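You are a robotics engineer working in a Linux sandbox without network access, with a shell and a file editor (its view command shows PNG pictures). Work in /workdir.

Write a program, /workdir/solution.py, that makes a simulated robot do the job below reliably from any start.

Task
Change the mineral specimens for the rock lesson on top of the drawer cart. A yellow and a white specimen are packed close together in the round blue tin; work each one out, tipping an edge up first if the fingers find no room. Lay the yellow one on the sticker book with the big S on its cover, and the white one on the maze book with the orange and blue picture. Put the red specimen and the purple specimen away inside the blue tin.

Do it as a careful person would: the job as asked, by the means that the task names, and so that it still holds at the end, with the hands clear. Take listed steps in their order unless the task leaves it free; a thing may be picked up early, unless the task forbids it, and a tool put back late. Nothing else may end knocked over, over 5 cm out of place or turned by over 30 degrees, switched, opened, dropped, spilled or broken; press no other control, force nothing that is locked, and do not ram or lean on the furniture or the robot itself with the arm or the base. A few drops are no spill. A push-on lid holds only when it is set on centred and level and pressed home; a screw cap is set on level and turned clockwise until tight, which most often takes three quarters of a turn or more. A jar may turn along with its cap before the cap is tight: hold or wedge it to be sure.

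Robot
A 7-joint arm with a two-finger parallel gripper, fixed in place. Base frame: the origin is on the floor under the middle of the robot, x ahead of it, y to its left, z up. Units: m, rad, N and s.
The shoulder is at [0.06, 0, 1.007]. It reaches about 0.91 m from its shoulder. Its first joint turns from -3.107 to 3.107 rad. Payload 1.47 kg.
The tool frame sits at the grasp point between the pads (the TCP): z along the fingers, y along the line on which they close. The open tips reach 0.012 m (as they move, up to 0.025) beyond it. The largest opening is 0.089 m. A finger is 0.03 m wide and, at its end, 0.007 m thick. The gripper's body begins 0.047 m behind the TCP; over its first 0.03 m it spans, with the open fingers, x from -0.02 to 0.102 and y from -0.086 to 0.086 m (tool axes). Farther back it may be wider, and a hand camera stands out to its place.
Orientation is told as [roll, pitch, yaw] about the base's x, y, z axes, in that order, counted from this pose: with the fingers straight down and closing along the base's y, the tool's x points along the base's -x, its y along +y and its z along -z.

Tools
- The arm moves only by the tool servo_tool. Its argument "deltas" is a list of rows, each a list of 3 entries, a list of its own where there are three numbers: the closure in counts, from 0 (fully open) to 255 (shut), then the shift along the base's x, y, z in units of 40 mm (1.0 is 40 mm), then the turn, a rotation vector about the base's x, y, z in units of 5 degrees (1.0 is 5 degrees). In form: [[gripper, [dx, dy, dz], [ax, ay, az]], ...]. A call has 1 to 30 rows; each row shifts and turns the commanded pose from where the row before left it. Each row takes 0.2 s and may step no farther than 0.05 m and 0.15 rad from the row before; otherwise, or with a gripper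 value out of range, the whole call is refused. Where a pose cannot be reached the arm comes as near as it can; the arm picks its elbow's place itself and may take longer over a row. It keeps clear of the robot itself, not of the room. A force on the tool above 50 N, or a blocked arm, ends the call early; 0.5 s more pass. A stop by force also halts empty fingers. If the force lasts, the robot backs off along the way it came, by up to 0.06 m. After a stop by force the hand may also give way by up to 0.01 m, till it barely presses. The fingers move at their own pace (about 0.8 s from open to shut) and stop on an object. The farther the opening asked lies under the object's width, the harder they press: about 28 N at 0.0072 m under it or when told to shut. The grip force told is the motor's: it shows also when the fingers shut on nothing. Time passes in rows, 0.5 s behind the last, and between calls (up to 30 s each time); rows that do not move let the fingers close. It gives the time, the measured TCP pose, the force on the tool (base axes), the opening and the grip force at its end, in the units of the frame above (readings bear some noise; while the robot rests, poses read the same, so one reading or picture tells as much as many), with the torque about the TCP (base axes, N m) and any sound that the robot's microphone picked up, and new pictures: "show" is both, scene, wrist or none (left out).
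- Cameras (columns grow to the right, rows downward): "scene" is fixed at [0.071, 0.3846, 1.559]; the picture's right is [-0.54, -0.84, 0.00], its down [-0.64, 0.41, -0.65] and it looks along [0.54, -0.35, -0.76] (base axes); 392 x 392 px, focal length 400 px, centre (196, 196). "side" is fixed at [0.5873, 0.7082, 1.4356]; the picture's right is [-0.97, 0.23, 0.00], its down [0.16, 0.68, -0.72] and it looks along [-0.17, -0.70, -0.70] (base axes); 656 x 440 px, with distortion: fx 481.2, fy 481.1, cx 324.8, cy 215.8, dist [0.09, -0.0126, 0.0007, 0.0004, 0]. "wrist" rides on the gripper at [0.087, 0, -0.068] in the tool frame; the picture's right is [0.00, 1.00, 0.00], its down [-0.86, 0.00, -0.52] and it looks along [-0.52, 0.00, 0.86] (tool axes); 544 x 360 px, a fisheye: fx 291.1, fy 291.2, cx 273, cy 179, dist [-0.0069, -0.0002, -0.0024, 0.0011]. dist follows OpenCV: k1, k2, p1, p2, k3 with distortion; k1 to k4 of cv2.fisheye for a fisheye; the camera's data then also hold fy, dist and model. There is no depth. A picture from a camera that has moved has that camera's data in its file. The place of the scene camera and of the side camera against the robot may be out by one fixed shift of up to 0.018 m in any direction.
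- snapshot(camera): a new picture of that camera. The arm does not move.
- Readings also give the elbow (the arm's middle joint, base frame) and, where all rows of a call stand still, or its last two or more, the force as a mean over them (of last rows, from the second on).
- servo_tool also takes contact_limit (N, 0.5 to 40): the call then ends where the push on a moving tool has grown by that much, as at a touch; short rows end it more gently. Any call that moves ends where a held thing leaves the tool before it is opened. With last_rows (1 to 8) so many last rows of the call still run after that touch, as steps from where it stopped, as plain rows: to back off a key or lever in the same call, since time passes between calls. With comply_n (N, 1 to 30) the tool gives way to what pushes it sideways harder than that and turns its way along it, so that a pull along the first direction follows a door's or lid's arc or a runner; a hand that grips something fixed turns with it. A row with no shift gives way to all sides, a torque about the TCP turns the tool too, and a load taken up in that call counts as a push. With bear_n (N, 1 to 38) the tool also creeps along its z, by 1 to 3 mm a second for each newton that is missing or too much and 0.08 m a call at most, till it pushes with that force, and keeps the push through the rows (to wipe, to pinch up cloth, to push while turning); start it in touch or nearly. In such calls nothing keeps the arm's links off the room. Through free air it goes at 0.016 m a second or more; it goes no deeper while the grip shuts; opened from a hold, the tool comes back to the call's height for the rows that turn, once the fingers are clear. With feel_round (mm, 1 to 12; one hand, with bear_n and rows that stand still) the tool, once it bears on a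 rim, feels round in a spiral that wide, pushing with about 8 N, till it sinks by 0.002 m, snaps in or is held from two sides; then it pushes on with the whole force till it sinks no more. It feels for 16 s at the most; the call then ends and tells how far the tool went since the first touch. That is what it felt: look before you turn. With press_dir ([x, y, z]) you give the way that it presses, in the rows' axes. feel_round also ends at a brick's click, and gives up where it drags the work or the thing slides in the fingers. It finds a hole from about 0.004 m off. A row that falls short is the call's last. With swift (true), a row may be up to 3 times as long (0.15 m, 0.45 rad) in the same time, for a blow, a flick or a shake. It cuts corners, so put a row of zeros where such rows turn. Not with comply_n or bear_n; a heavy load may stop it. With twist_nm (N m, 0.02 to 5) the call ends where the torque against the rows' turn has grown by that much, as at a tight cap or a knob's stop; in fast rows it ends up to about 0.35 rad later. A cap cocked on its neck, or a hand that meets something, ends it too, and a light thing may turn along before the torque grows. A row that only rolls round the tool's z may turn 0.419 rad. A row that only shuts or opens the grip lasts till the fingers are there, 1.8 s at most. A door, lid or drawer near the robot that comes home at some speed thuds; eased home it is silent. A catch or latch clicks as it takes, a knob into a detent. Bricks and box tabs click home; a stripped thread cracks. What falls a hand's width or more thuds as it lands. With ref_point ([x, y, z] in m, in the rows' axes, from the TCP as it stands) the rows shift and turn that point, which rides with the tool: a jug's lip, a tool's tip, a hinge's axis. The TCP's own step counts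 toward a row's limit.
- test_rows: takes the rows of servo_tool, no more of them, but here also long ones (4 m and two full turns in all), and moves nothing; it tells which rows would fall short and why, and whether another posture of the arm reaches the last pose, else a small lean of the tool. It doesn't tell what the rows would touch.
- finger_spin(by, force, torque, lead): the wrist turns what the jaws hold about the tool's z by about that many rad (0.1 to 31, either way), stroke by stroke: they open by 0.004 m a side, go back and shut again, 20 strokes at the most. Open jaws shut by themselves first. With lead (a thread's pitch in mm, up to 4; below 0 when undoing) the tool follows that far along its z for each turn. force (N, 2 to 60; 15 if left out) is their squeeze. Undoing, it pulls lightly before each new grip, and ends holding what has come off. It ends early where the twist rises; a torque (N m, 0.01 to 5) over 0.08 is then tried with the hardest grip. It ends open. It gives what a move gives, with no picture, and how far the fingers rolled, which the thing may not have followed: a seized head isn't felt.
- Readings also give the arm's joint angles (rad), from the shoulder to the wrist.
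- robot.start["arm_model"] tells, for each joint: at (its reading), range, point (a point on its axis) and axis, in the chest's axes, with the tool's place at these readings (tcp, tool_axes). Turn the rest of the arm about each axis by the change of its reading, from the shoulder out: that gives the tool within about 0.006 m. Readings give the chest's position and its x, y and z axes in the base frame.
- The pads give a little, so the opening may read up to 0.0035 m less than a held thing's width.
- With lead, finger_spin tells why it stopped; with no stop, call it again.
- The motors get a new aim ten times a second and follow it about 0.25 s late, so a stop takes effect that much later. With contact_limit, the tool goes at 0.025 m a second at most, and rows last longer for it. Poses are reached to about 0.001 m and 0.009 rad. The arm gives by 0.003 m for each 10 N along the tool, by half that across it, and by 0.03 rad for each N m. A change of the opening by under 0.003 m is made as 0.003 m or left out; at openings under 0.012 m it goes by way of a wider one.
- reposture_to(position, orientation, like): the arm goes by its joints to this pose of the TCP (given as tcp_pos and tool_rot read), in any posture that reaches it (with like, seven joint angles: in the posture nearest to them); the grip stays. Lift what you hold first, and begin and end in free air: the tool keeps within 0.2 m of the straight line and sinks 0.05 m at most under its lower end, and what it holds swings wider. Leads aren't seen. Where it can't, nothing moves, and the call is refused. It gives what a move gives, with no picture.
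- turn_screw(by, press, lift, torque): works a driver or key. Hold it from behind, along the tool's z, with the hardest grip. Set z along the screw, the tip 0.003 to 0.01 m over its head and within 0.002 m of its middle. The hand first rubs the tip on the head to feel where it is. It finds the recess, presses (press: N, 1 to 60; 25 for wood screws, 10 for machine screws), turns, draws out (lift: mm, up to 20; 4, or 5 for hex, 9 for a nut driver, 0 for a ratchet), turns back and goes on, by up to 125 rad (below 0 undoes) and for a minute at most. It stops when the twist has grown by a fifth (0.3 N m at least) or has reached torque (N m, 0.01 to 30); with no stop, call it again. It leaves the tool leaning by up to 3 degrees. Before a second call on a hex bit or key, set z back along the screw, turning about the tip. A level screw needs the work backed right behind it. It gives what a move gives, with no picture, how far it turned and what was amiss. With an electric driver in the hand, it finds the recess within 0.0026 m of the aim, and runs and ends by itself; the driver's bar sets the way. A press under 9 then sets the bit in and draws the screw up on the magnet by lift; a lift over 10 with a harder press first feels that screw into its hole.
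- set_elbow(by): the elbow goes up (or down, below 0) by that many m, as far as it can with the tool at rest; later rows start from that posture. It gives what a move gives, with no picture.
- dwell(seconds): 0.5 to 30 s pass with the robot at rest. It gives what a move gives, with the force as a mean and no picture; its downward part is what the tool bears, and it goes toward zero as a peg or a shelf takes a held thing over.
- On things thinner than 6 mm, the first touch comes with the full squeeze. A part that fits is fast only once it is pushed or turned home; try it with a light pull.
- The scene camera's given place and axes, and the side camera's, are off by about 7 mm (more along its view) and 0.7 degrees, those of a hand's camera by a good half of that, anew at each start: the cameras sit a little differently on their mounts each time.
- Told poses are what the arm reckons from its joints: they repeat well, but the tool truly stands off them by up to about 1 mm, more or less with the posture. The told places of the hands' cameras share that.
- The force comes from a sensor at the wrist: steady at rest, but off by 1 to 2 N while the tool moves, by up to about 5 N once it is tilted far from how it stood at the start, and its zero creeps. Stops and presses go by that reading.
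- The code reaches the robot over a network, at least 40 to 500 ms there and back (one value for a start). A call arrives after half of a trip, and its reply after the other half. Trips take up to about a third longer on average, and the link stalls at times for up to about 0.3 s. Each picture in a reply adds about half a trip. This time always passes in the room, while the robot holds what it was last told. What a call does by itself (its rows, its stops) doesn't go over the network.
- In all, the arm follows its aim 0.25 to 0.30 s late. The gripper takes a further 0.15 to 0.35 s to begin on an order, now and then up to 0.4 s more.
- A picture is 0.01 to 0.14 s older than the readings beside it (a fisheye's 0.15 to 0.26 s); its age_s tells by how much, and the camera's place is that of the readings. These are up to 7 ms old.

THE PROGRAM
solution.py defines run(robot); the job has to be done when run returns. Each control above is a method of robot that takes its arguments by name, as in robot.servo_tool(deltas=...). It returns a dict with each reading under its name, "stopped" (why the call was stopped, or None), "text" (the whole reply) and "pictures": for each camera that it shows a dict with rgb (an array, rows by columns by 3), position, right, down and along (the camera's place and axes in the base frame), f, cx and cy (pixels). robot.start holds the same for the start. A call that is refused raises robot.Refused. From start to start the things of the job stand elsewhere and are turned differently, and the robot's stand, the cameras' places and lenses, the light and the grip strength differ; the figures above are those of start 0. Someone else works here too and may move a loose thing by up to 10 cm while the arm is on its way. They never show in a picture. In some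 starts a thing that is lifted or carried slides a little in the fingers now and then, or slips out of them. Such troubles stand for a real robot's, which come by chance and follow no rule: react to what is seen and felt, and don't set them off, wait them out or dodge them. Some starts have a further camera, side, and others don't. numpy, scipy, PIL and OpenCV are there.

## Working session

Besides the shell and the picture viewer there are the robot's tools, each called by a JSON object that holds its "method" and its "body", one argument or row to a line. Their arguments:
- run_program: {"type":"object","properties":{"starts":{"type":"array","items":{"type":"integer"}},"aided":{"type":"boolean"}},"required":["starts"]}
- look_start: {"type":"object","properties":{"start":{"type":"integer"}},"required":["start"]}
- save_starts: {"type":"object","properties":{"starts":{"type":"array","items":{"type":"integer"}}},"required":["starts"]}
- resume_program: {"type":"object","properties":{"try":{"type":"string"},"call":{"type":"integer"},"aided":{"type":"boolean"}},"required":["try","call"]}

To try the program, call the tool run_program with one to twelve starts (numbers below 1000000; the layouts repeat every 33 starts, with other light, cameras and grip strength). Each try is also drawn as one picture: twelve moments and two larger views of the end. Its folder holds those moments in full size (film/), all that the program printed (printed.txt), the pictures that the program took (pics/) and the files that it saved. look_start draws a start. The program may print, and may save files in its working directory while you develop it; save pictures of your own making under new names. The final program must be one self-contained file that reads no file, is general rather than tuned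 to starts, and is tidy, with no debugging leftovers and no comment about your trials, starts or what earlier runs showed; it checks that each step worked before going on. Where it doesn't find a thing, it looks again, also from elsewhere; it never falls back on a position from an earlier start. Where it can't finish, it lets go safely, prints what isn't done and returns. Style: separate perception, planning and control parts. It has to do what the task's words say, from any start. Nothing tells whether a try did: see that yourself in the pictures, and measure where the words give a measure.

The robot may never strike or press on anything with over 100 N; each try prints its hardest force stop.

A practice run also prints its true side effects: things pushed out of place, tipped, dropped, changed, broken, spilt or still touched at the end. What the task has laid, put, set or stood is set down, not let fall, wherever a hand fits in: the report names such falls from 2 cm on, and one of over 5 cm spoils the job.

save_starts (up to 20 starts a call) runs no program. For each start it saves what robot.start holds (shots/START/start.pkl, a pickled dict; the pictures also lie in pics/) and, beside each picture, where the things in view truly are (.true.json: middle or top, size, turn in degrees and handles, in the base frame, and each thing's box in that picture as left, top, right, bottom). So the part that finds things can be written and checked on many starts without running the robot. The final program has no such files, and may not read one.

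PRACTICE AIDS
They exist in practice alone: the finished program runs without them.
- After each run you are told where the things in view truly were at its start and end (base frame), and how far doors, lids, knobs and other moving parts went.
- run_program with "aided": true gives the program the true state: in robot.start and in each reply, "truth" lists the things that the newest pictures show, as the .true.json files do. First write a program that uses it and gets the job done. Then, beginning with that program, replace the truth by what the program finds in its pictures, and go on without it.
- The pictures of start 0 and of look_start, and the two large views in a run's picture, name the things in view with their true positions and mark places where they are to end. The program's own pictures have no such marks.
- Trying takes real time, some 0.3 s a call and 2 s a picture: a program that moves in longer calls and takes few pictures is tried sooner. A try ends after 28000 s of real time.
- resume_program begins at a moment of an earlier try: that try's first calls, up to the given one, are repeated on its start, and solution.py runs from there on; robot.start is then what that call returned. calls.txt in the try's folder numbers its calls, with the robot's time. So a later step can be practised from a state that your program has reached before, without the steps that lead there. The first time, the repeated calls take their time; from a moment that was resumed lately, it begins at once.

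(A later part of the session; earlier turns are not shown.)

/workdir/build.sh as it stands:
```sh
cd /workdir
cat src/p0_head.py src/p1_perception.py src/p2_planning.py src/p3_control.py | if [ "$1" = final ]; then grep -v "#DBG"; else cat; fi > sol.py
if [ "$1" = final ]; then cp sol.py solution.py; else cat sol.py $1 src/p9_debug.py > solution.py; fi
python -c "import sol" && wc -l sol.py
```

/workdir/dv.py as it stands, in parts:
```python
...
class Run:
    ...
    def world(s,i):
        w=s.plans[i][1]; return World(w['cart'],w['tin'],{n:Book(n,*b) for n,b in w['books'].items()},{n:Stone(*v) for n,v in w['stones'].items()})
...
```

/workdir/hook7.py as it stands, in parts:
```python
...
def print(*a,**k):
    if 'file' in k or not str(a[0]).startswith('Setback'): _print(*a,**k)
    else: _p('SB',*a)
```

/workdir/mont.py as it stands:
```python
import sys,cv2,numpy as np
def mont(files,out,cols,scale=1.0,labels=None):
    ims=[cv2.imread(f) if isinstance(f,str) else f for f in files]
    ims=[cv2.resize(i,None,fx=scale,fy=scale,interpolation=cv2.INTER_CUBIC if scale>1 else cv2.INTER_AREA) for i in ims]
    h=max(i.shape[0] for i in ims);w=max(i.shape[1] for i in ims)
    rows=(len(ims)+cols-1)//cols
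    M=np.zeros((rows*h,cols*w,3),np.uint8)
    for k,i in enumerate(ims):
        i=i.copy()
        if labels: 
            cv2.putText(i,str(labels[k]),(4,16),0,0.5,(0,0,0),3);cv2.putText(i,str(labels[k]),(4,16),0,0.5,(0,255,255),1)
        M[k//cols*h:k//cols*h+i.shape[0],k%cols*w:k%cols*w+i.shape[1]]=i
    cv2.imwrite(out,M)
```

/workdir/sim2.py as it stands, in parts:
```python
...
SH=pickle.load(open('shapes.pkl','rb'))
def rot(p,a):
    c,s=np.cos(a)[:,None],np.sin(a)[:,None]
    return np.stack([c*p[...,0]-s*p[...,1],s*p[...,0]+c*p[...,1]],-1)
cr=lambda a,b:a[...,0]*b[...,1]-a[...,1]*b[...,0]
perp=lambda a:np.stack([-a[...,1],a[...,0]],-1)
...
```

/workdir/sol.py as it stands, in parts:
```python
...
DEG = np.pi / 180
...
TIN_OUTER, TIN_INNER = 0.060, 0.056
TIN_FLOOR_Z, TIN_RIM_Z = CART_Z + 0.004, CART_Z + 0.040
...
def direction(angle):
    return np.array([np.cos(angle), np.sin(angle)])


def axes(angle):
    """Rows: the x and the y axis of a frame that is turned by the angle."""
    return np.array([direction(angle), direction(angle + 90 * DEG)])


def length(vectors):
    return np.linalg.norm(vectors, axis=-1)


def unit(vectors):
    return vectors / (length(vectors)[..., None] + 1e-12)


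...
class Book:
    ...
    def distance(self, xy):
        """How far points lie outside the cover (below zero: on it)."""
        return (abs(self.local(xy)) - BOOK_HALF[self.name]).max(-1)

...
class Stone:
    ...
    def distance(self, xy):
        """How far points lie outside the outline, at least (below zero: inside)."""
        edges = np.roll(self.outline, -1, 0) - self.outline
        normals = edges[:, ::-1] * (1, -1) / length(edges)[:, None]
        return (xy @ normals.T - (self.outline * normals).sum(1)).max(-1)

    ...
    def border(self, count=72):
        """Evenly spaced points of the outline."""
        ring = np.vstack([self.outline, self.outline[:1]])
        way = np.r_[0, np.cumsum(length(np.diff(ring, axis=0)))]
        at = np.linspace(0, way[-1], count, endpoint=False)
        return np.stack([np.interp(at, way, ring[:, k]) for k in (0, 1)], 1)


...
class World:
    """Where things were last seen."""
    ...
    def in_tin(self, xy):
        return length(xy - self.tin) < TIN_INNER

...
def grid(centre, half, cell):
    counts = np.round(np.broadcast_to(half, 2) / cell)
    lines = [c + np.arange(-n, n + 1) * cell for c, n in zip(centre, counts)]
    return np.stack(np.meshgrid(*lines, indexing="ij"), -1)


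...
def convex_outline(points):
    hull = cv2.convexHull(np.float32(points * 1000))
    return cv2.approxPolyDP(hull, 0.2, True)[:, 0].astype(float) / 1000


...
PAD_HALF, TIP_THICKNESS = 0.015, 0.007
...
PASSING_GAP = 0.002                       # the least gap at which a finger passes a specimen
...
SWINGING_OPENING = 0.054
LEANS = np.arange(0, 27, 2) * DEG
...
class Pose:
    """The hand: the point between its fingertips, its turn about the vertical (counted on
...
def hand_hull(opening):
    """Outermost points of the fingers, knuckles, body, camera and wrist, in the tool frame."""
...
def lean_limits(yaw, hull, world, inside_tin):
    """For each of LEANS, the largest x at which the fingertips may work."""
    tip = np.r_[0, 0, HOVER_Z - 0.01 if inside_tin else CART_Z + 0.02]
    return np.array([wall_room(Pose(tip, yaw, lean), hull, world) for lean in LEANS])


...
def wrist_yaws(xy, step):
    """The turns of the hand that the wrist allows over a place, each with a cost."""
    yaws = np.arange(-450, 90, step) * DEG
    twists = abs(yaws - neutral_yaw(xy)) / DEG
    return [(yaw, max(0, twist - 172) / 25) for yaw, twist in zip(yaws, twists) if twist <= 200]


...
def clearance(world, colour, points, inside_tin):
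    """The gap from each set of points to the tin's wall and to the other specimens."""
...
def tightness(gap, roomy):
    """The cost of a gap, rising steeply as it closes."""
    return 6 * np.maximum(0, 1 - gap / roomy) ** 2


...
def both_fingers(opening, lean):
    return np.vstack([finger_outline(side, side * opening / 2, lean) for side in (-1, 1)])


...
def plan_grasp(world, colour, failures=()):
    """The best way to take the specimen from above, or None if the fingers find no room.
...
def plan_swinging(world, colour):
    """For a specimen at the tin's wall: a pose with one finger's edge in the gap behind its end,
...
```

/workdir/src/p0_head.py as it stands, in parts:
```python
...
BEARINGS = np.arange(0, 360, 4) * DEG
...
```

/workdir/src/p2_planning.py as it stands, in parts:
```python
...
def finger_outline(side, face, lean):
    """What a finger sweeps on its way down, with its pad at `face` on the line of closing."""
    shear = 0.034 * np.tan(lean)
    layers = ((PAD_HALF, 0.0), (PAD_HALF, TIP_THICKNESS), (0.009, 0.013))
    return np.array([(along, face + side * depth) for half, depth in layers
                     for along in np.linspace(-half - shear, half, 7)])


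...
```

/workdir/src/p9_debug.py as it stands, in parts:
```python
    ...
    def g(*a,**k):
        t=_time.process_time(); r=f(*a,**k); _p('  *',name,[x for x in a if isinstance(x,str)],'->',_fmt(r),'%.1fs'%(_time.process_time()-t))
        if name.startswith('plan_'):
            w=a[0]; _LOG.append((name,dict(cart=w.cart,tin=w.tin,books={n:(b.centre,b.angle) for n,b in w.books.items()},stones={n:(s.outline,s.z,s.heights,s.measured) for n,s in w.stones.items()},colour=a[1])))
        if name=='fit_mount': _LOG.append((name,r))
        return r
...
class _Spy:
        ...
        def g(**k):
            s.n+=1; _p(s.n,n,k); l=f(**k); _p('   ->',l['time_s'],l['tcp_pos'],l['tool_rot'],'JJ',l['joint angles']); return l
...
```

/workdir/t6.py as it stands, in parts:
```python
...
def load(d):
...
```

```bash
cd /workdir && cp -r src src_032 && cat > sim3.py <<'E'
import numpy as np,pickle
from sol import *
from sim2 import rot,cr,perp,SH
def simulate(B,x,path,mu_p=.6,mu_f=.5,mu_t=.5,T=0.5,dt=2.5e-4,ms=0.06,mt=0.05):
    """B: K,N,V,2 ; x: K,N,2"""
    K,N=x.shape[:2]; x=x.copy(); th=np.zeros((K,N)); v=np.zeros((K,N,2)); w=np.zeros((K,N))
    X=np.zeros((N,2)); TH=np.zeros(N); V=np.zeros((N,2)); W=np.zeros(N)
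    Is=ms*0.014**2; It=mt*0.05**2; k=8000; cd=12; ar=np.arange(N)
    E=np.roll(B,-1,2)-B; NB=-perp(E)/length(E)[...,None]; DB=(B*NB).sum(-1)
    def con(pen,n,vr,mu):
        vn=(vr*n).sum(-1); fn=np.where(pen>0,np.maximum(0,k*pen-cd*vn),0); t=perp(n); vt=(vr*t).sum(-1)
        return fn[:,None]*n-np.clip(vt*25,-mu*fn,mu*fn)[:,None]*t
    n=int(T/dt); prev=path(0)
    for i in range(n):
        cur=path(min(1,(i+1)/n*1.1)); F=np.zeros((K,N,2)); M=np.zeros((K,N)); FT=np.zeros((N,2)); MT=np.zeros(N)
        PP=[x[s][:,None]+rot(B[s],th[s]) for s in range(K)]
        vel=lambda s,p:v[s]+w[s][:,None]*perp(p-x[s])
        for s in range(K):
            P=PP[s]
            for (c,a,side),(c0,a0,_) in zip(cur,prev):
                u=np.stack([np.cos(a),np.sin(a)],-1); nn=-side[:,None]*perp(u); vf=(c-c0)/dt
                al=((P-c[:,None])*u[:,None]).sum(-1); dp=-((P-c[:,None])*nn[:,None]).sum(-1)
                dp=np.where((abs(al)<0.015-np.maximum(dp,0))&(dp<0.003),dp,-1); j=dp.argmax(1)
                cs=[(dp[ar,j],nn,P[ar,j])]
                for e in(1,-1):
                    p=c+0.015*e*u; pl=rot((p-x[s])[:,None],-th[s]); ds=(pl*NB[s]).sum(-1)-DB[s]; j=ds.argmax(1)
                    cs.append((-ds[ar,j],-rot(NB[s][ar,j][:,None],th[s])[:,0],p))
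                for pen,m,p in cs:
                    if pen.max()>0: f=con(pen,m,vel(s,p)-vf,mu_p); F[s]+=f; M[s]+=cr(p-x[s],f)
            r=length(P-X[:,None]); j=r.argmax(1); p=P[ar,j]; m=-(p-X)/r[ar,j][:,None]
            f=con(r[ar,j]-TIN_INNER,m,vel(s,p)-V-W[:,None]*perp(p-X),mu_f); F[s]+=f; M[s]+=cr(p-x[s],f); FT-=f; MT-=cr(p-X,f)
            vr=v[s]-V-W[:,None]*perp(x[s]-X); wr=w[s]-W; c=0.008; q=np.maximum(np.sqrt((vr**2).sum(1)+(c*wr)**2),0.004)
            f=-(mu_f*ms*9.8/q)[:,None]*vr; mm=-mu_f*ms*9.8*c*c*wr/q; F[s]+=f; M[s]+=mm; FT-=f; MT-=mm+cr(x[s]-X,f)
            if K>1:
                o=1-s; pl=rot(P-x[o][:,None],-th[o]); ds=pl@NB[o].transpose(0,2,1)-DB[o][:,None]; e=ds.argmax(2); d=ds.max(2); j=d.argmin(1)
                p=P[ar,j]; m=rot(NB[o][ar,e[ar,j]][:,None],th[o])[:,0]
                f=con(-d[ar,j],m,vel(s,p)-vel(o,p),mu_f); F[s]+=f; M[s]+=cr(p-x[s],f); F[o]-=f; M[o]-=cr(p-x[o],f)
        mm=K*ms+mt; q=(x-X).sum(0)*ms/mm; c=0.04; vr=V+W[:,None]*perp(q); s=np.maximum(np.sqrt((vr**2).sum(1)+(c*W)**2),0.004)
        f=-(mu_t*mm*9.8/s)[:,None]*vr; FT+=f; MT+=cr(q,f)-mu_t*mm*9.8*c*c*W/s
        v+=F/ms*dt; w+=M/Is*dt; V+=FT/mt*dt; W+=MT/It*dt; x+=v*dt; th+=w*dt; X+=V*dt; TH+=W*dt; prev=cur
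    return x,th,X,TH
NAMES=('yellow','white')
def world_of(c):
    w=World(np.array([c['cx'],0]),np.array([0.55,0.]),{})
    for s in range(len(c['x'])): w.stones[NAMES[s]]=Stone(convex_outline(c['B'][s]+c['x'][s]+w.tin),TIN_FLOOR_Z+c['h'][s].mean(),TIN_FLOOR_Z+c['h'][s],True)
    return w
def sample(rng,natural):
    while 1:
        B=[];h=[];x=[]
        for nm in NAMES:
            ks=[k for k in SH if k[0]==nm]; o,hh=SH[ks[rng.integers(len(ks))]]; a=rng.integers(90)
            B.append(Stone(o,0).border(24)@axes(a*4*DEG)); h.append(np.roll(hh,a)); x.append(0.045*np.sqrt(rng.random())*direction(rng.random()*7))
        if natural: x[1]=0.02*unit(x[1])
        for it in range(200):
            ok=True
            for s in(0,1):
                P=B[s]+x[s]; r=length(P); j=r.argmax()
                if r[j]>TIN_INNER-0.0002: x[s]=x[s]-unit(P[j])*(r[j]-TIN_INNER+0.0003); ok=False
            if min(Stone(B[s]+x[s],0).distance(B[1-s]+x[1-s]).min() for s in(0,1))<0.0004:
                d=unit(x[0]-x[1])*0.0003; x[0]=x[0]+d; x[1]=x[1]-d*0.5; ok=False
            if ok: return dict(B=np.array(B),h=np.array(h),x=np.array(x),cx=rng.choice([0.472,0.45,0.427]),X=np.zeros(2),TH=0,log='')
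def costs(c):
    w=world_of(c); return [g.cost if (g:=plan_grasp(w,n)) else 99 for n in w.stones]
def apply(C,P,rng):
    N=len(C); B=np.array([c['B'] for c in C]).transpose(1,0,2,3); x=np.array([c['x'] for c in C]).transpose(1,0,2)
    tip=np.array([p[0].tip[:2]-(0.55,0) for p in P])+rng.uniform(-1,1,(N,2))*0.0008; yaw=np.array([p[0].yaw for p in P]); d=np.array([p[1] for p in P])
    n=direction(yaw+90*DEG).T
    path=lambda s:[(tip+d*s+k*SWINGING_OPENING/2*n,yaw,np.full(N,k)) for k in(-1,1)]+[(tip+d*s+k*(SWINGING_OPENING/2+0.007)*n,yaw,np.full(N,-k)) for k in(-1,1)]
    xs,th,X,TH=simulate(B,x,path)
    for i,c in enumerate(C):
        for s in range(len(x)):
            c['B'][s]=rot(B[s,i][None],th[s,i][None])[0]; c['x'][s]=xs[s,i]-X[i]; c['h'][s]=np.roll(c['h'][s],int(round(th[s,i]/DEG/4)))
        c['X']=c['X']+X[i]; c['TH']+=TH[i]
if __name__=='__main__':
    rng=np.random.default_rng(1); out=[]; n=0; K=[]
    while len(out)<60:
        c=sample(rng,n%2==0); n+=1; c['k']=costs(c); K.append(min(c['k']))
        if min(c['k'])>3: out.append(c)
    print(n,np.sort(K).round()); pickle.dump(out,open('pairs.pkl','wb'))
E
sh build.sh; time python sim3.py
```

```text
1303 sol.py
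74 [ 0.  1.  1.  1.  1.  1.  2.  2.  2.  2.  2.  3.  3.  3.  3.  3.  3.  3.
  3.  3.  3.  4.  4.  4.  4.  4.  4.  4.  4.  4.  4.  5.  5.  5.  5.  5.
  6.  6.  6.  7.  7.  7.  7.  8.  8.  8.  8.  8.  8.  9.  9.  9.  9. 10.
 10. 11. 12. 13. 15. 19. 21. 25. 30. 99. 99. 99. 99. 99. 99. 99. 99. 99.
 99. 99.]
real	0m33.926s
user	0m34.053s
sys	0m0.044s
```

```bash
cd /workdir && cat > t28.py <<'E'
from sim3 import *
import sol,sys,copy,time
from multiprocessing import Pool
def open_spot(world,colour):
    stone=world.stones[colour]
    spots=grid(stone.centre,0.06,0.004).reshape(-1,2)
    inside=world.in_tin(stone.centre)
    room=clearance(world,colour,spots[:,None],inside)
    return spots[room.argmax()]
def make(slack):
  def strokes(world,stone):
    colour=[n for n,s in world.stones.items() if s is stone][0]
    target=open_spot(world,colour)
    centre, border = stone.centre, stone.border()
    normals = unit(np.roll(border, -1, 0) - np.roll(border, 1, 0))[:, ::-1] * (1, -1)
    ways = unit(np.array([target - border + ahead * (centre - border) for ahead in (0, 0.6, 1.2)]))
    squareness = -(ways * normals).sum(-1)
    room=clearance(world,colour,border[::3]+0.008*ways[...,None,:],True)
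    useful = np.nonzero((squareness > 0.25) & (normals @ (centre - target) > 0)&(room>-slack))
    spots, ways = border[useful[1]], ways[useful]
    starts = spots - ways * (PASSING_GAP / squareness[useful])[:, None]
    return starts, spots + 0.018 * ways - starts, -stone.distance(spots + 0.012 * ways)
  return strokes
mode=sys.argv[1]
if mode!='old': sol.swinging_strokes=make(float(sys.argv[2]))
def policy(c):
    w=world_of(c)
    for n in (NAMES[:1] if mode=='old' else [NAMES[i] for i in np.argsort(c['k'])]):
        if p:=plan_swinging(w,n): return p,n
    return None,None
def evaluate(policy,its=4):
    rng=np.random.default_rng(0); A=pickle.load(open('pairs.pkl','rb')); C=A
    for c in A: c['log']='%.0f'%min(c['k'])
    with Pool(2) as pool:
      for it in range(its):
        R=pool.map(policy,C); 
        for c,(p,n) in zip(C,R): c['log']+=' '+(n[0] if p else '-')
        C=[c for c,r in zip(C,R) if r[0]]; P=[r[0] for r in R if r[0]]
        if not C: break
        apply(C,P,rng)
        for c,k in zip(C,pool.map(costs,C)): c['k']=k; c['log']+='%.0f'%min(k)
        C=[c for c in C if min(c['k'])>3]
    k=np.array([min(c['k']) for c in A]); X=np.array([length(c['X']) for c in A])*1e3
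    print('sound',(k<=3).sum(),'<=8',(k<=8).sum(),'of',len(A),'tin',np.percentile(X,[50,90,100]).round(),'turn',max(abs(c['TH']) for c in A)//DEG)
    print(' | '.join('%d: %s [%.0f]'%(i,c['log'],1e3*length(c['X'])) for i,c in enumerate(A) if min(c['k'])>5 or length(c['X'])>0.015))
    pickle.dump(A,open('pairs_out.pkl','wb'))
if __name__=='__main__': evaluate(policy)
E
export OMP_NUM_THREADS=1 OPENBLAS_NUM_THREADS=1; time python t28.py old; time python t28.py new 0.001
```

```text
sound 5 <=8 30 of 60 tin [ 0. 10. 58.] turn 5.0
0: 7 - [0] | 1: 8 y99 - [10] | 3: 9 - [0] | 4: 99 y99 - [0] | 5: 30 - [0] | 6: 6 - [0] | 7: 15 - [0] | 8: 4 y5 y5 y99 y8 [7] | 11: 21 - [0] | 12: 8 - [0] | 15: 10 - [0] | 17: 10 y99 - [1] | 18: 12 y8 y99 y99 y99 [2] | 19: 99 y99 y99 y99 - [3] | 21: 5 - [0] | 22: 9 - [0] | 23: 25 y99 - [1] | 25: 6 - [0] | 27: 99 - [0] | 28: 9 - [0] | 30: 99 y99 - [1] | 31: 8 - [0] | 33: 99 y16 y99 - [6] | 34: 99 y99 y9 - [3] | 35: 19 - [0] | 38: 5 y10 y21 y38 y99 [13] | 39: 99 - [0] | 40: 13 - [0] | 43: 99 y99 y99 - [10] | 44: 8 - [0] | 46: 99 y99 y99 y99 y99 [45] | 47: 7 - [0] | 48: 7 - [0] | 49: 11 - [0] | 50: 8 - [0] | 51: 3 y4 y4 y12 y5 [1] | 52: 6 - [0] | 54: 8 - [0] | 55: 99 y26 y23 y10 - [31] | 56: 9 y19 y99 - [11] | 57: 99 y99 y99 y99 y99 [58] | 59: 3 y99 - [0]
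sound 10 <=8 31 of 60 tin [ 0.  2. 10.] turn 6.0
0: 7 - [0] | 1: 8 - [0] | 3: 9 - [0] | 4: 99 - [0] | 5: 30 - [0] | 6: 6 w5 w7 - [2] | 7: 15 w99 - [1] | 11: 21 - [0] | 12: 8 w5 - [3] | 15: 10 - [0] | 17: 10 - [0] | 19: 99 - [0] | 22: 9 - [0] | 23: 25 - [0] | 25: 6 - [0] | 27: 99 - [0] | 28: 9 - [0] | 30: 99 - [0] | 31: 8 - [0] | 33: 99 - [0] | 34: 99 - [0] | 35: 19 - [0] | 36: 3 w5 y6 w7 w8 [7] | 39: 99 - [0] | 40: 13 - [0] | 43: 99 - [0] | 44: 8 - [0] | 45: 4 w8 w6 w5 w11 [3] | 46: 99 - [0] | 47: 7 - [0] | 48: 7 - [0] | 49: 11 - [0] | 50: 8 - [0] | 52: 6 - [0] | 54: 8 - [0] | 55: 99 - [0] | 56: 9 - [0] | 57: 99 - [0]
real	1m20.893s
user	2m23.200s
sys	0m0.259s

real	1m18.019s
user	2m18.983s
sys	0m0.274s
```

```bash
cd /workdir && cat > t29.py <<'E'
from sim3 import *
import sys
from mont import mont
def draw(c,p=None):
    im=np.full((200,200,3),60,np.uint8); px=lambda p:np.int32((p[:,::-1]/0.00065+100))
    cv2.polylines(im,[px(TIN_INNER*direction(BEARINGS).T)],True,(255,128,0),1)
    for s,col in enumerate([(0,220,220),(255,255,255)]): cv2.fillPoly(im,[px(c['B'][s]+c['x'][s])],col)
    w=world_of(c); n=NAMES[int(np.argmin(c['k']))]; g=plan_grasp(w,n)
    if g:
        for s in(-1,1): cv2.polylines(im,[cv2.convexHull(px(g.entry.tip[:2]-w.tin+finger_outline(s,s*(g.opening/2),g.entry.lean)@axes(g.entry.yaw)))],True,(255,0,255),1)
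    return im
if __name__=='__main__':
    A=pickle.load(open(sys.argv[1],'rb')); I=[i for i,c in enumerate(A) if min(c['k'])>float(sys.argv[2])][:24]
    mont([draw(A[i]) for i in I],'m.png',6,1,['%d y%.0f w%.0f'%(i,*A[i]['k']) for i in I])
E
python t29.py pairs.pkl 8
```

```text
(no output)
```

View /workdir/m.png

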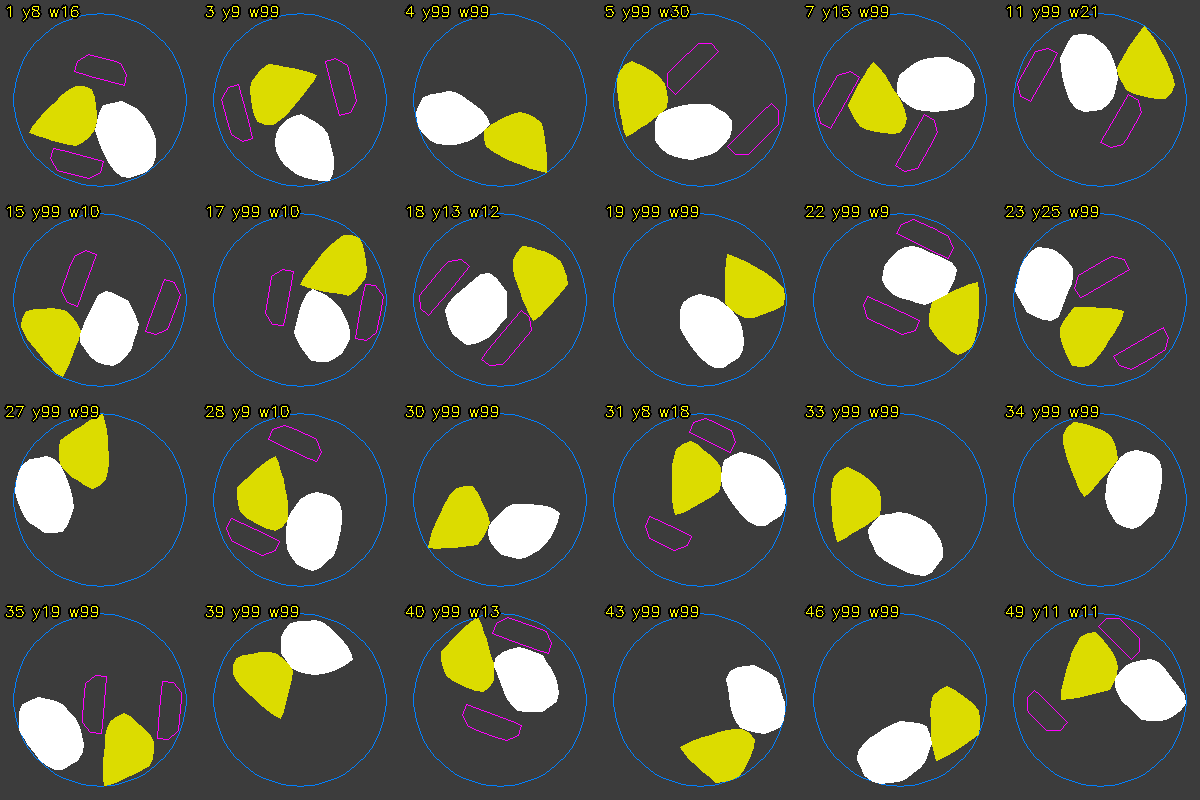

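```bash
cd /workdir && cat > nud.py <<'E'
from sol import *
import os
PAR=dict(roomy=0.02,jam=0.002,mu=0.6,reach=0.02,mingain=0.05,top=120,sq=70,core=0.5,scale=0.1)
PAR.update({k:float(v) for k,v in (s.split('=') for s in os.environ.get('PAR','').split())})
globals().update(PAR)
def crowding(world,colour,borders):
    inside=world.in_tin(world.stones[colour].centre)
    return tightness(clearance(world,colour,borders[...,None,:],inside),roomy).mean(-1)
def nudges(world,colour):
    stone=world.stones[colour]; inside=world.in_tin(stone.centre)
    border=stone.border(); ring=border[::3]
    inward=unit(np.roll(border,-1,0)-np.roll(border,1,0))[:,::-1]*(-1,1)
    turns=np.array([axes(t*DEG) for t in range(-70,71,10)])
    out=[]
    before=crowding(world,colour,ring)
    for slant in np.linspace(-sq,sq,7)*DEG:
        ways=inward@axes(slant)
        shift=reach*np.cos(slant)*inward@np.array([[1,t:=np.clip(np.tan(slant),-mu,mu)],[-t,1]])
        moved=(border+shift)[:,None,None]+(ring-border[:,None])[:,None]@turns
        travel=moved-ring; effort=length(core*travel+(1-core)*travel.mean(2,keepdims=True)).mean(-1)
        squeeze=np.maximum(0,-clearance(world,colour,moved,inside))
        k=np.arange(len(border)),(effort+3*squeeze).argmin(1)
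        gain=np.where(squeeze[k]<jam,before-crowding(world,colour,moved[k]),-1)
        starts=border-ways*PASSING_GAP/np.cos(slant)
        out.append((starts,border+reach*ways-starts,gain))
    starts,pulls,gain=map(np.concatenate,zip(*out))
    ok=(gain>mingain)&(clearance(world,colour,starts[:,None],inside)>0.001)
    return starts[ok],pulls[ok],gain[ok]
def plan_nudge(world,colour):
    stone = world.stones[colour]
    edges, pulls, gains = nudges(world, colour)
    if not len(gains): return None
    corners = [np.array([end * PAD_HALF, side * (SWINGING_OPENING / 2 + depth)])
               for end, side, depth in product((-1, 1), (-1, 1), (0, TIP_THICKNESS))]
    hull, options = hand_hull(SWINGING_OPENING), []
    for yaw, strain in wrist_yaws(stone.centre, 10):
        limits = lean_limits(yaw, hull, world, inside_tin=True)
        for (lean, limit), corner in product(zip(LEANS[::3], limits[::3]), corners):
            tips = edges - corner @ axes(yaw)
            fingers = tips[:, None] + both_fingers(SWINGING_OPENING, lean).reshape(2, 1, -1, 2) @ axes(yaw)
            swept = np.concatenate([fingers, fingers + pulls[:, None]], axis=2)
            free = np.maximum(*(clearance(world, colour, swept, inside) for inside in (True, False)))
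            free = np.minimum(free, stone.distance(fingers).min(-1)).min(0)
            for k in np.flatnonzero((free > 0.001) & (np.maximum(tips, tips + pulls)[:, 0] < limit)):
                pose = Pose(np.r_[tips[k], TIN_FLOOR_Z + 0.004 + PAD_HALF * np.sin(lean)], yaw, lean)
                options.append((strain + abs(yaw) / 10 + 3 * lean - gains[k] / scale, pose, pulls[k],gains[k]))
    if not options: return None
    b=min(options, key=lambda option: option[0]); return b[1],b[2],b[0],b[3]
E
cat > t30.py <<'E'
import sys; sys.argv=[0,'old']+sys.argv[1:]
from t28 import *
from nud import plan_nudge
def policy(c):
    w=world_of(c); R=[(p[2],p,n) for n in w.stones if (p:=plan_nudge(w,n))]
    return min(R,key=lambda r:r[0])[1:] if R else (None,None)
if __name__=='__main__': evaluate(policy,5)
E
export OMP_NUM_THREADS=1 OPENBLAS_NUM_THREADS=1; time python t30.py
```

```text
Still running in the background as job /tmp/bash_jobs.1000/1614c7673e27 (pid 2203).
```

```bash
cat /tmp/bash_jobs.1000/1614c7673e27/stdout /tmp/bash_jobs.1000/1614c7673e27/stderr
```

```text
sound 15 <=8 34 of 60 tin [ 4. 55. 82.] turn 37.0
1: 8 w4 w4 w4 w5 w5 [41] | 4: 99 w99 w99 w99 w99 w99 [55] | 5: 30 w99 y99 y99 y99 y99 [27] | 6: 6 w6 y7 w9 w18 y99 [6] | 7: 15 y13 y13 y13 y10 y13 [1] | 11: 21 w6 w8 w8 w6 w7 [30] | 12: 8 y99 w99 w99 w99 w99 [51] | 13: 4 y17 w7 w6 w9 w8 [2] | 15: 10 w18 y16 y18 y17 y17 [54] | 17: 10 y99 y99 y99 y99 y99 [37] | 18: 12 w9 y99 - [1] | 19: 99 w99 w99 y99 y99 y99 [77] | 21: 5 w99 w17 w13 w11 w3 [28] | 22: 9 w99 w99 w99 w99 w99 [20] | 23: 25 w28 w15 w6 w10 w23 [25] | 26: 3 y3 y3 y3 y3 y6 [10] | 27: 99 y99 y12 y11 y10 w7 [33] | 28: 9 y10 y13 - [1] | 29: 4 w4 y4 w6 w13 w10 [12] | 30: 99 y99 y99 y99 y99 y31 [45] | 32: 4 y4 w13 - [1] | 33: 99 w99 y99 y99 y99 y99 [72] |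 34: 99 y99 y99 y99 y99 y99 [3] | 35: 19 w18 w17 w16 w15 w15 [82] | 39: 99 y99 y99 y99 y99 w99 [78] | 41: 7 w6 w5 y8 y5 y9 [2] | 43: 99 w99 w99 w99 w99 w99 [57] | 44: 8 w6 w5 y5 - [1] | 45: 4 w8 w99 w99 y99 y99 [2] | 46: 99 w99 w99 w99 w99 w99 [51] | 51: 3 y4 y5 y6 y10 y10 [29] | 52: 6 w4 w4 w5 w5 w7 [41] | 54: 8 y18 y11 y8 y6 y7 [45] | 55: 99 y13 y7 w5 y2 [32] | 56: 9 y99 - [1] | 57: 99 w99 w99 w99 w99 w99 [62]

real	10m28.540s
user	19m7.931s
sys	0m0.307s
```

```bash
cd /workdir && cat > t31.py <<'E'
from t29 import *
from nud import plan_nudge
import copy,time
A=pickle.load(open('pairs.pkl','rb')); I=list(map(int,sys.argv[1:])); C=[A[i] for i in I]; P=[]; ims=[]
for c in C:
    t=time.time(); w=world_of(c); R=[(p[2],p,n) for n in w.stones if (p:=plan_nudge(w,n))]; P.append(min(R,key=lambda r:r[0])[1]); print('%.1f'%(time.time()-t),end=' ')
C0=copy.deepcopy(C); apply(C,P,np.random.default_rng(0))
for c0,c,p in zip(C0,C,P):
    im=np.full((300,300,3),60,np.uint8); px=lambda p:np.int32((p[:,::-1]/0.0005+150))
    cv2.polylines(im,[px(TIN_INNER*direction(BEARINGS).T)],True,(255,128,0),1)
    for s,col in enumerate([(0,180,180),(180,180,180)]): cv2.fillPoly(im,[px(c0['B'][s]+c0['x'][s])],col); cv2.polylines(im,[px(c['B'][s]+c['x'][s]+c['X'])],True,(0,255,0))
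    for s in(-1,1):
        for d,col in((0,(0,0,255)),(p[1],(255,0,255))):
            cv2.polylines(im,[cv2.convexHull(px(p[0].tip[:2]-(0.55,0)+d+finger_outline(s,s*SWINGING_OPENING/2,p[0].lean)@axes(p[0].yaw)))],True,col,1)
    ims.append(im)
mont(ims,'m.png',4,1,['%d tin%.0f g%.2f'%(i,length(c['X'])*1e3,p[3]) for i,c,p in zip(I,C,P)])
E
python t31.py 1 4 12 19 33 39 43 46
```

```text
5.2 6.4 5.2 4.3 4.3 5.2 3.6 4.0 
```

View /workdir/m.png

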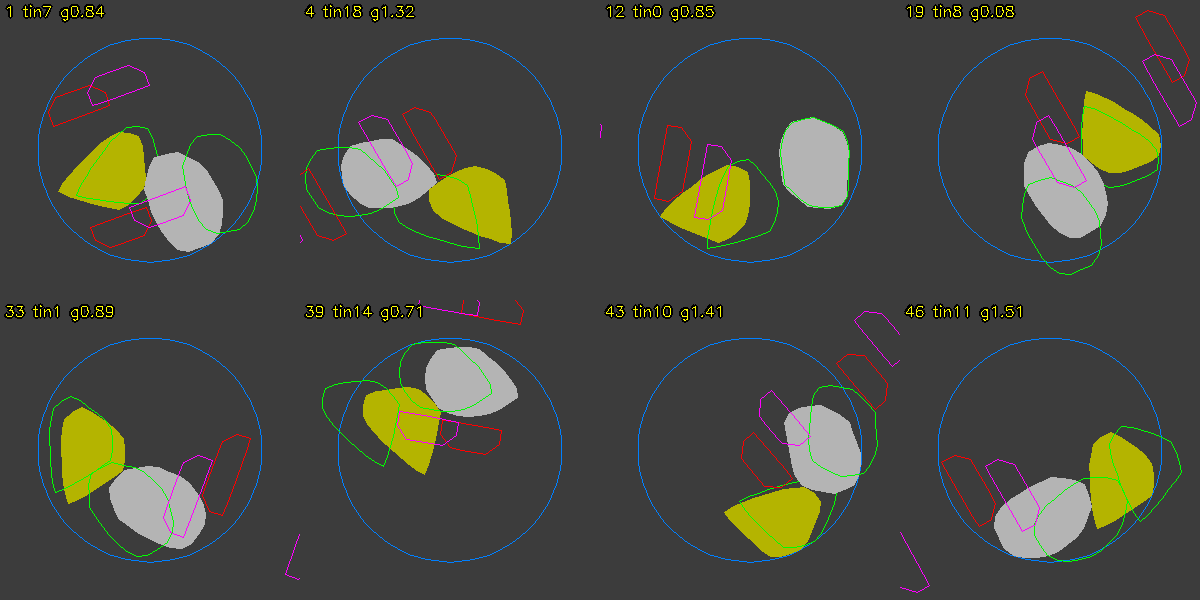

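```bash
cd /workdir && cat > rep5.py <<'E'
import sys,re,glob,numpy as np
KN={'w':'quartz','y':'pyrite','r':'jasper','p':'amethyst'}
for d in sorted(sum((glob.glob(f'runs/{a}_start*') for a in sys.argv[1:]),[])):
  try: L=open(d+'/dbg.txt').read().splitlines()
  except OSError: continue
  T={}; cur=None; n=0
  for l in L:
    if l[0].isdigit(): n=l.split()[0]
    if ' truth ' in l:
        m=re.search(r'truth (\w+) (\[.*\]) (\S+) (\S+)',l); T[m[1]]=(np.array(eval(m[2])),float(m[3]),float(m[4]))
    if cur and l[0].isdigit() and 'rows {' in l: cur['z'].append(re.search(r'\[\S+ \S+ (\S+)\]',l)[1][2:]+('s' if 'stopped' in l else ''))
    if cur and 'plan_grasp' in l:
        k=KN[cur['c']]; a,b=cur['T'],T; f=lambda v:np.round(v*1e3).astype(int)
        print(d[5:],cur['n'],cur['c'],'rel',f(a[k][0]-a['notions'][0])[:2],'finger',f(cur['tip']-a[k][0][:2]),cur['yl'],'pull',f(cur['pull']),'moved',f(b[k][0]-a[k][0]),'tilt',int(a[k][2]),int(b[k][2]),'tin',f(b['notions'][0]-a['notions'][0])[:2],*cur['z']); cur=None
    if (m:=re.search(r"plan_tipping \['(\w)\w+'\] -> Pose\(\[(.*?)\] (yaw.*?)\) \[(.*?)\]",l)) and T:
        cur=dict(c=m[1],tip=np.array(m[2].split(),float)[:2],yl=m[3],pull=np.array(m[4].split(),float),T=dict(T),n=n,z=[])
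E
python rep5.py 01? 02? 03?
```

```text
012_start18 75 w rel [ 2 37] finger [ 0 -1] yaw -75 lean 0 pull [ -5 -19] moved [-8 -2  0] tilt 0 0 tin [-7 -2] 8473s 8468
012_start18 89 w rel [ 1 37] finger [ 0 -1] yaw -75 lean 0 pull [  0 -20] moved [ -9 -21   1] tilt 0 64 tin [-1  0] 8476s 8481
013_start18 73 w rel [37 -1] finger [-3  0] yaw -15 lean 8 pull [-33   9] moved [-27  16   1] tilt 0 64 tin [-2  4] 8485s 8463
013_start2 75 w rel [37  0] finger [-1 -2] yaw 0 lean 4 pull [-34   0] moved [-4  7  0] tilt 0 0 tin [-5  4] 8474s 845
013_start2 89 w rel [38  3] finger [-2 -2] yaw 0 lean 4 pull [-34   0] moved [-14   8   0] tilt 0 0 tin [-14   7] 847s 8446
013_start2 103 w rel [38  4] finger [-4 -2] yaw 0 lean 0 pull [-34   0] moved [-15   5   0] tilt 0 0 tin [-3  4] 8468s 8452
013_start2 199 y rel [-31  -6] finger [-4 -2] yaw 0 lean 0 pull [34  0] moved [24  2  0] tilt 0 0 tin [0 0] 8449 8402s 8387
020_start2 33 w rel [37  0] finger [-7  0] yaw -15 lean 2 pull [-33   9] moved [-15  13   0] tilt 0 0 tin [-16  11] 8469 8469s 8446
020_start2 51 w rel [38  2] finger [-8 -2] yaw 0 lean 0 pull [-34   0] moved [-15   6   0] tilt 0 0 tin [-9  4] 8466s 8453
020_start2 164 y rel [29 -4] finger [-4  0] yaw -30 lean 0 pull [-29  17] moved [-7  1  0] tilt 0 0 tin [-2  0] 8447 8402s 829
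020_start2 182 y rel [24 -3] finger [-4 -1] yaw -30 lean 0 pull [-29  17] moved [-8  0  0] tilt 0 0 tin [-3  1] 8444 8405s 8298
020_start2 293 r rel [ -1 -31] finger [-2  3] yaw -90 lean 0 pull [ 0 34] moved [ 0 26  0] tilt 4 0 tin [0 3] 8439 8395s 8393
020_start2 402 p rel [25 24] finger [-5 -2] yaw -120 lean 0 pull [-17 -29] moved [-12 -15   0] tilt 0 0 tin [0 0] 8448 8451s 8413
023_start46 83 y rel [-30 -14] finger [-2 -5] yaw -150 lean 0 pull [29 17] moved [13 15  0] tilt 0 0 tin [7 4] 845 8415s 8393
023_start51 165 w rel [-31  -9] finger [-2  0] yaw 0 lean 0 pull [29 17] moved [1 1 0] tilt 64 64 tin [0 0] 8498s 8479s
026_start44 98 w rel [  1 -32] finger [-2 -1] yaw -45 lean 12 pull [ 0 34] moved [1 2 0] tilt 0 0 tin [1 3] 8462 8462s 8347
026_start44 116 w rel [  1 -33] finger [-2  0] yaw -15 lean 10 pull [ 0 34] moved [1 1 0] tilt 0 0 tin [1 0] 8476s 8314
026_start44 133 w rel [  1 -32] finger [-2 -1] yaw -45 lean 14 pull [-9 33] moved [ 0 -1  0] tilt 0 0 tin [0 0] 8461 8461s 8307
028_start44 325 w rel [-6 37] finger [-1 -8] yaw 15 lean 10 pull [  0 -34] moved [  3 -17   1] tilt 0 64 tin [1 1] 8457s 8404
032_start71 157 y rel [-6  8] finger [2 6] yaw 0 lean 4 pull [-17 -29] moved [ -3 -19   0] tilt 0 0 tin [ 0 -1] 844 8422s 8386
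032_start73 101 y rel [-32  -5] finger [ 0 -3] yaw 0 lean 0 pull [34  0] moved [23  5  0] tilt 0 0 tin [1 0] 8442 8412s 8389
032_start73 216 y rel [ 11 -19] finger [ 6 -4] yaw -15 lean 6 pull [-33   9] moved [-14   6   0] tilt 0 0 tin [-1  1] 8445 8406s 8375
032_start75 88 y rel [ 7 82] finger [ 3 -4] yaw -105 lean 0 pull [17  5] moved [15  1  0] tilt 154 154 tin [0 0] 8452 8357s 8354
032_start76 160 y rel [-11   9] finger [-4 -6] yaw -135 lean 0 pull [24 24] moved [13 23  0] tilt 0 0 tin [1 0] 8444 8416s 8385
032_start80 51 y rel [18 32] finger [-1  1] yaw -120 lean 0 pull [-18   0] moved [-6  0  0] tilt 0 0 tin [-3  0] 845 8415s 8393
032_start80 69 y rel [15 32] finger [2 1] yaw -120 lean 0 pull [-18   0] moved [-4 -1  0] tilt 0 0 tin [-2  1] 8441 8416s 8391
032_start80 87 y rel [13 30] finger [6 1] yaw -135 lean 0 pull [-18   0] moved [-3 -1  0] tilt 0 0 tin [0 0] 844 8416s 8392
032_start81 83 y rel [-29  19] finger [-2  0] yaw -15 lean 0 pull [17  5] moved [10  6  0] tilt 17 17 tin [0 1] 8445 8397s 8397
032_start81 119 y rel [-26  18] finger [-8 -4] yaw -15 lean 0 pull [29 17] moved [27 19  2] tilt 0 16 tin [10  8] 8453 8415s 839
032_start81 155 y rel [-19  24] finger [-8 -2] yaw 0 lean 0 pull [33  9] moved [32 10  0] tilt 0 2 tin [11  5] 8451 8413s 8411
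```

```bash
cd /workdir && cat > t32.py <<'E'
from sim3 import *
import sys
from multiprocessing import Pool
mode=sys.argv[1]; roomy=float(sys.argv[2])
def pull_of(world,colour):
    stone=world.stones[colour]; b=stone.border(36)
    pulls=np.vstack([reach*direction(np.arange(0,360,15)*DEG).T for reach in (0,0.012,0.022,0.034)])
    moved=b+np.multiply.outer((0.5,1),pulls)[:,:,None]
    if mode=='room':
        room=clearance(world,colour,moved,True); sc=room.min(0)
        return sc.max()-sc[0],pulls[sc.argmax()]
    if mode=='crowd':
        gaps=clearance(world,colour,moved[...,None,:],True)
        sc=-tightness(gaps,roomy).mean((0,2))-np.maximum(0,-gaps.min((0,2)))/0.002
        return sc.max()-sc[0],pulls[sc.argmax()]
    if mode=='mid':
        room=clearance(world,colour,moved,True)
        sc=clearance(world,colour,moved.mean(2,keepdims=True),True).mean(0)+5*np.minimum(0,room.min(0))
        return sc.max()-sc[0],pulls[sc.argmax()]
def one(c):
    rng=np.random.default_rng(0); log='%.0f'%min(c['k']); n=0
    while min(c['k'])>3 and n<4:
        w=world_of(c); R=[pull_of(w,m) for m in NAMES]; s=int(np.argmax([r[0] for r in R]))
        if R[s][0]<=0: log+=' -'; break
        c['x'][s]+=R[s][1]*rng.uniform(.5,1); c['k']=costs(c); log+=' %s%.0f'%(NAMES[s][0],min(c['k'])); n+=1; c.setdefault('hist',[]).append(min(c['k']))
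    c['log']=log; c['n']=n; return c
if __name__=='__main__':
    with Pool(2) as p: A=p.map(one,pickle.load(open('pairs.pkl','rb')))
    k=np.array([min(c['k']) for c in A]); h=np.array([(c.get('hist',[])+[min(c['k'])]*4)[:4] for c in A])
    print(mode,roomy,'sound',(h<=3).sum(0),'<=6',(np.minimum.accumulate(h,1)<=6).sum(0),' | '.join('%d: %s'%(i,c['log']) for i,c in enumerate(A) if min(c['k'])>5))
    pickle.dump(A,open('pairs_out.pkl','wb'))
E
export OMP_NUM_THREADS=1 OPENBLAS_NUM_THREADS=1; time python t32.py room 0; python t32.py mid 0; python t32.py crowd 0.02
```

```text
room 0.0 sound [11 15 16 16] <=6 [32 41 42 45] 3: 9 y6 w5 y6 w7 | 5: 30 w13 y9 w8 - | 6: 6 y8 w6 y6 y6 | 7: 15 y12 w7 y7 - | 10: 5 y7 w5 y5 - | 11: 21 w14 y99 w99 - | 15: 10 w8 y21 w99 w99 | 18: 12 w12 y15 - | 19: 99 w17 y8 - | 22: 9 w8 y8 - | 25: 6 w7 w6 y5 y6 | 27: 99 y7 w7 y10 y16 | 28: 9 w6 w6 y9 - | 30: 99 y8 y7 - | 31: 8 y8 w8 y6 w6 | 35: 19 y7 w99 y16 w15 | 37: 4 w5 y4 w11 - | 38: 5 w6 y7 w7 y7 | 39: 99 y7 w6 w8 - | 40: 13 y8 y7 - | 44: 8 w7 w7 y8 - | 45: 4 y4 w6 y6 w99 | 51: 3 y5 y6 - | 53: 5 w3 y8 w7 w9 | 54: 8 w10 - | 55: 99 y7 w7 y8 w5 | 56: 9 y12 w99 y99 -
mid 0.0 sound [19 26 29 30] <=6 [43 47 47 49] 3: 9 y5 w6 y7 w7 | 5: 30 w12 y12 w7 y7 | 7: 15 y9 y12 w6 y6 | 11: 21 w7 y8 w14 y99 | 14: 3 y5 w4 y4 w5 | 15: 10 w3 y9 w16 w99 | 18: 12 y10 w10 w10 y14 | 19: 99 w13 y8 w7 w6 | 22: 9 w9 y9 w7 y7 | 27: 99 y7 w7 y10 w10 | 28: 9 w6 y6 w7 y7 | 30: 99 y8 w11 y9 - | 31: 8 y6 w7 y7 y7 | 38: 5 w3 y5 w6 y6 | 39: 99 y5 w7 y6 w6 | 40: 13 y8 y6 w16 - | 44: 8 w7 - | 49: 11 y7 w6 y6 y7 | 50: 8 w5 y5 w6 - | 54: 8 w7 y6 w6 y6 | 55: 99 y7 w7 y9 y10 | 56: 9 w3 y5 w5 w5
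crowd 0.02 sound [18 21 23 23] <=6 [42 44 45 46] 3: 9 w14 y10 w9 y8 | 6: 6 w6 y6 - | 7: 15 y12 w6 y6 - | 11: 21 y6 w9 y12 w99 | 15: 10 y27 w99 y99 w99 | 18: 12 w12 y15 - | 19: 99 y5 w5 w6 y6 | 22: 9 y6 w5 w6 y6 | 25: 6 w6 y5 - | 27: 99 y7 w7 y10 y99 | 28: 9 w6 w7 - | 29: 4 w7 w11 y11 w99 | 30: 99 y8 - | 31: 8 y9 w7 y6 w5 | 34: 99 y6 w7 y8 - | 35: 19 w4 y9 y10 w99 | 36: 3 w6 y6 y7 - | 37: 4 w6 y7 w99 y99 | 38: 5 w6 y7 w6 y7 | 39: 99 w16 y11 y9 w6 | 40: 13 y8 y7 - | 44: 8 w6 w7 - | 45: 4 w6 w9 y10 w99 | 51: 3 y5 y5 - | 52: 6 y6 w5 y5 w6 | 54: 8 w10 y99 - | 56: 9 y12 y99 w99 -
real	0m36.208s
user	1m9.819s
sys	0m0.088s
```

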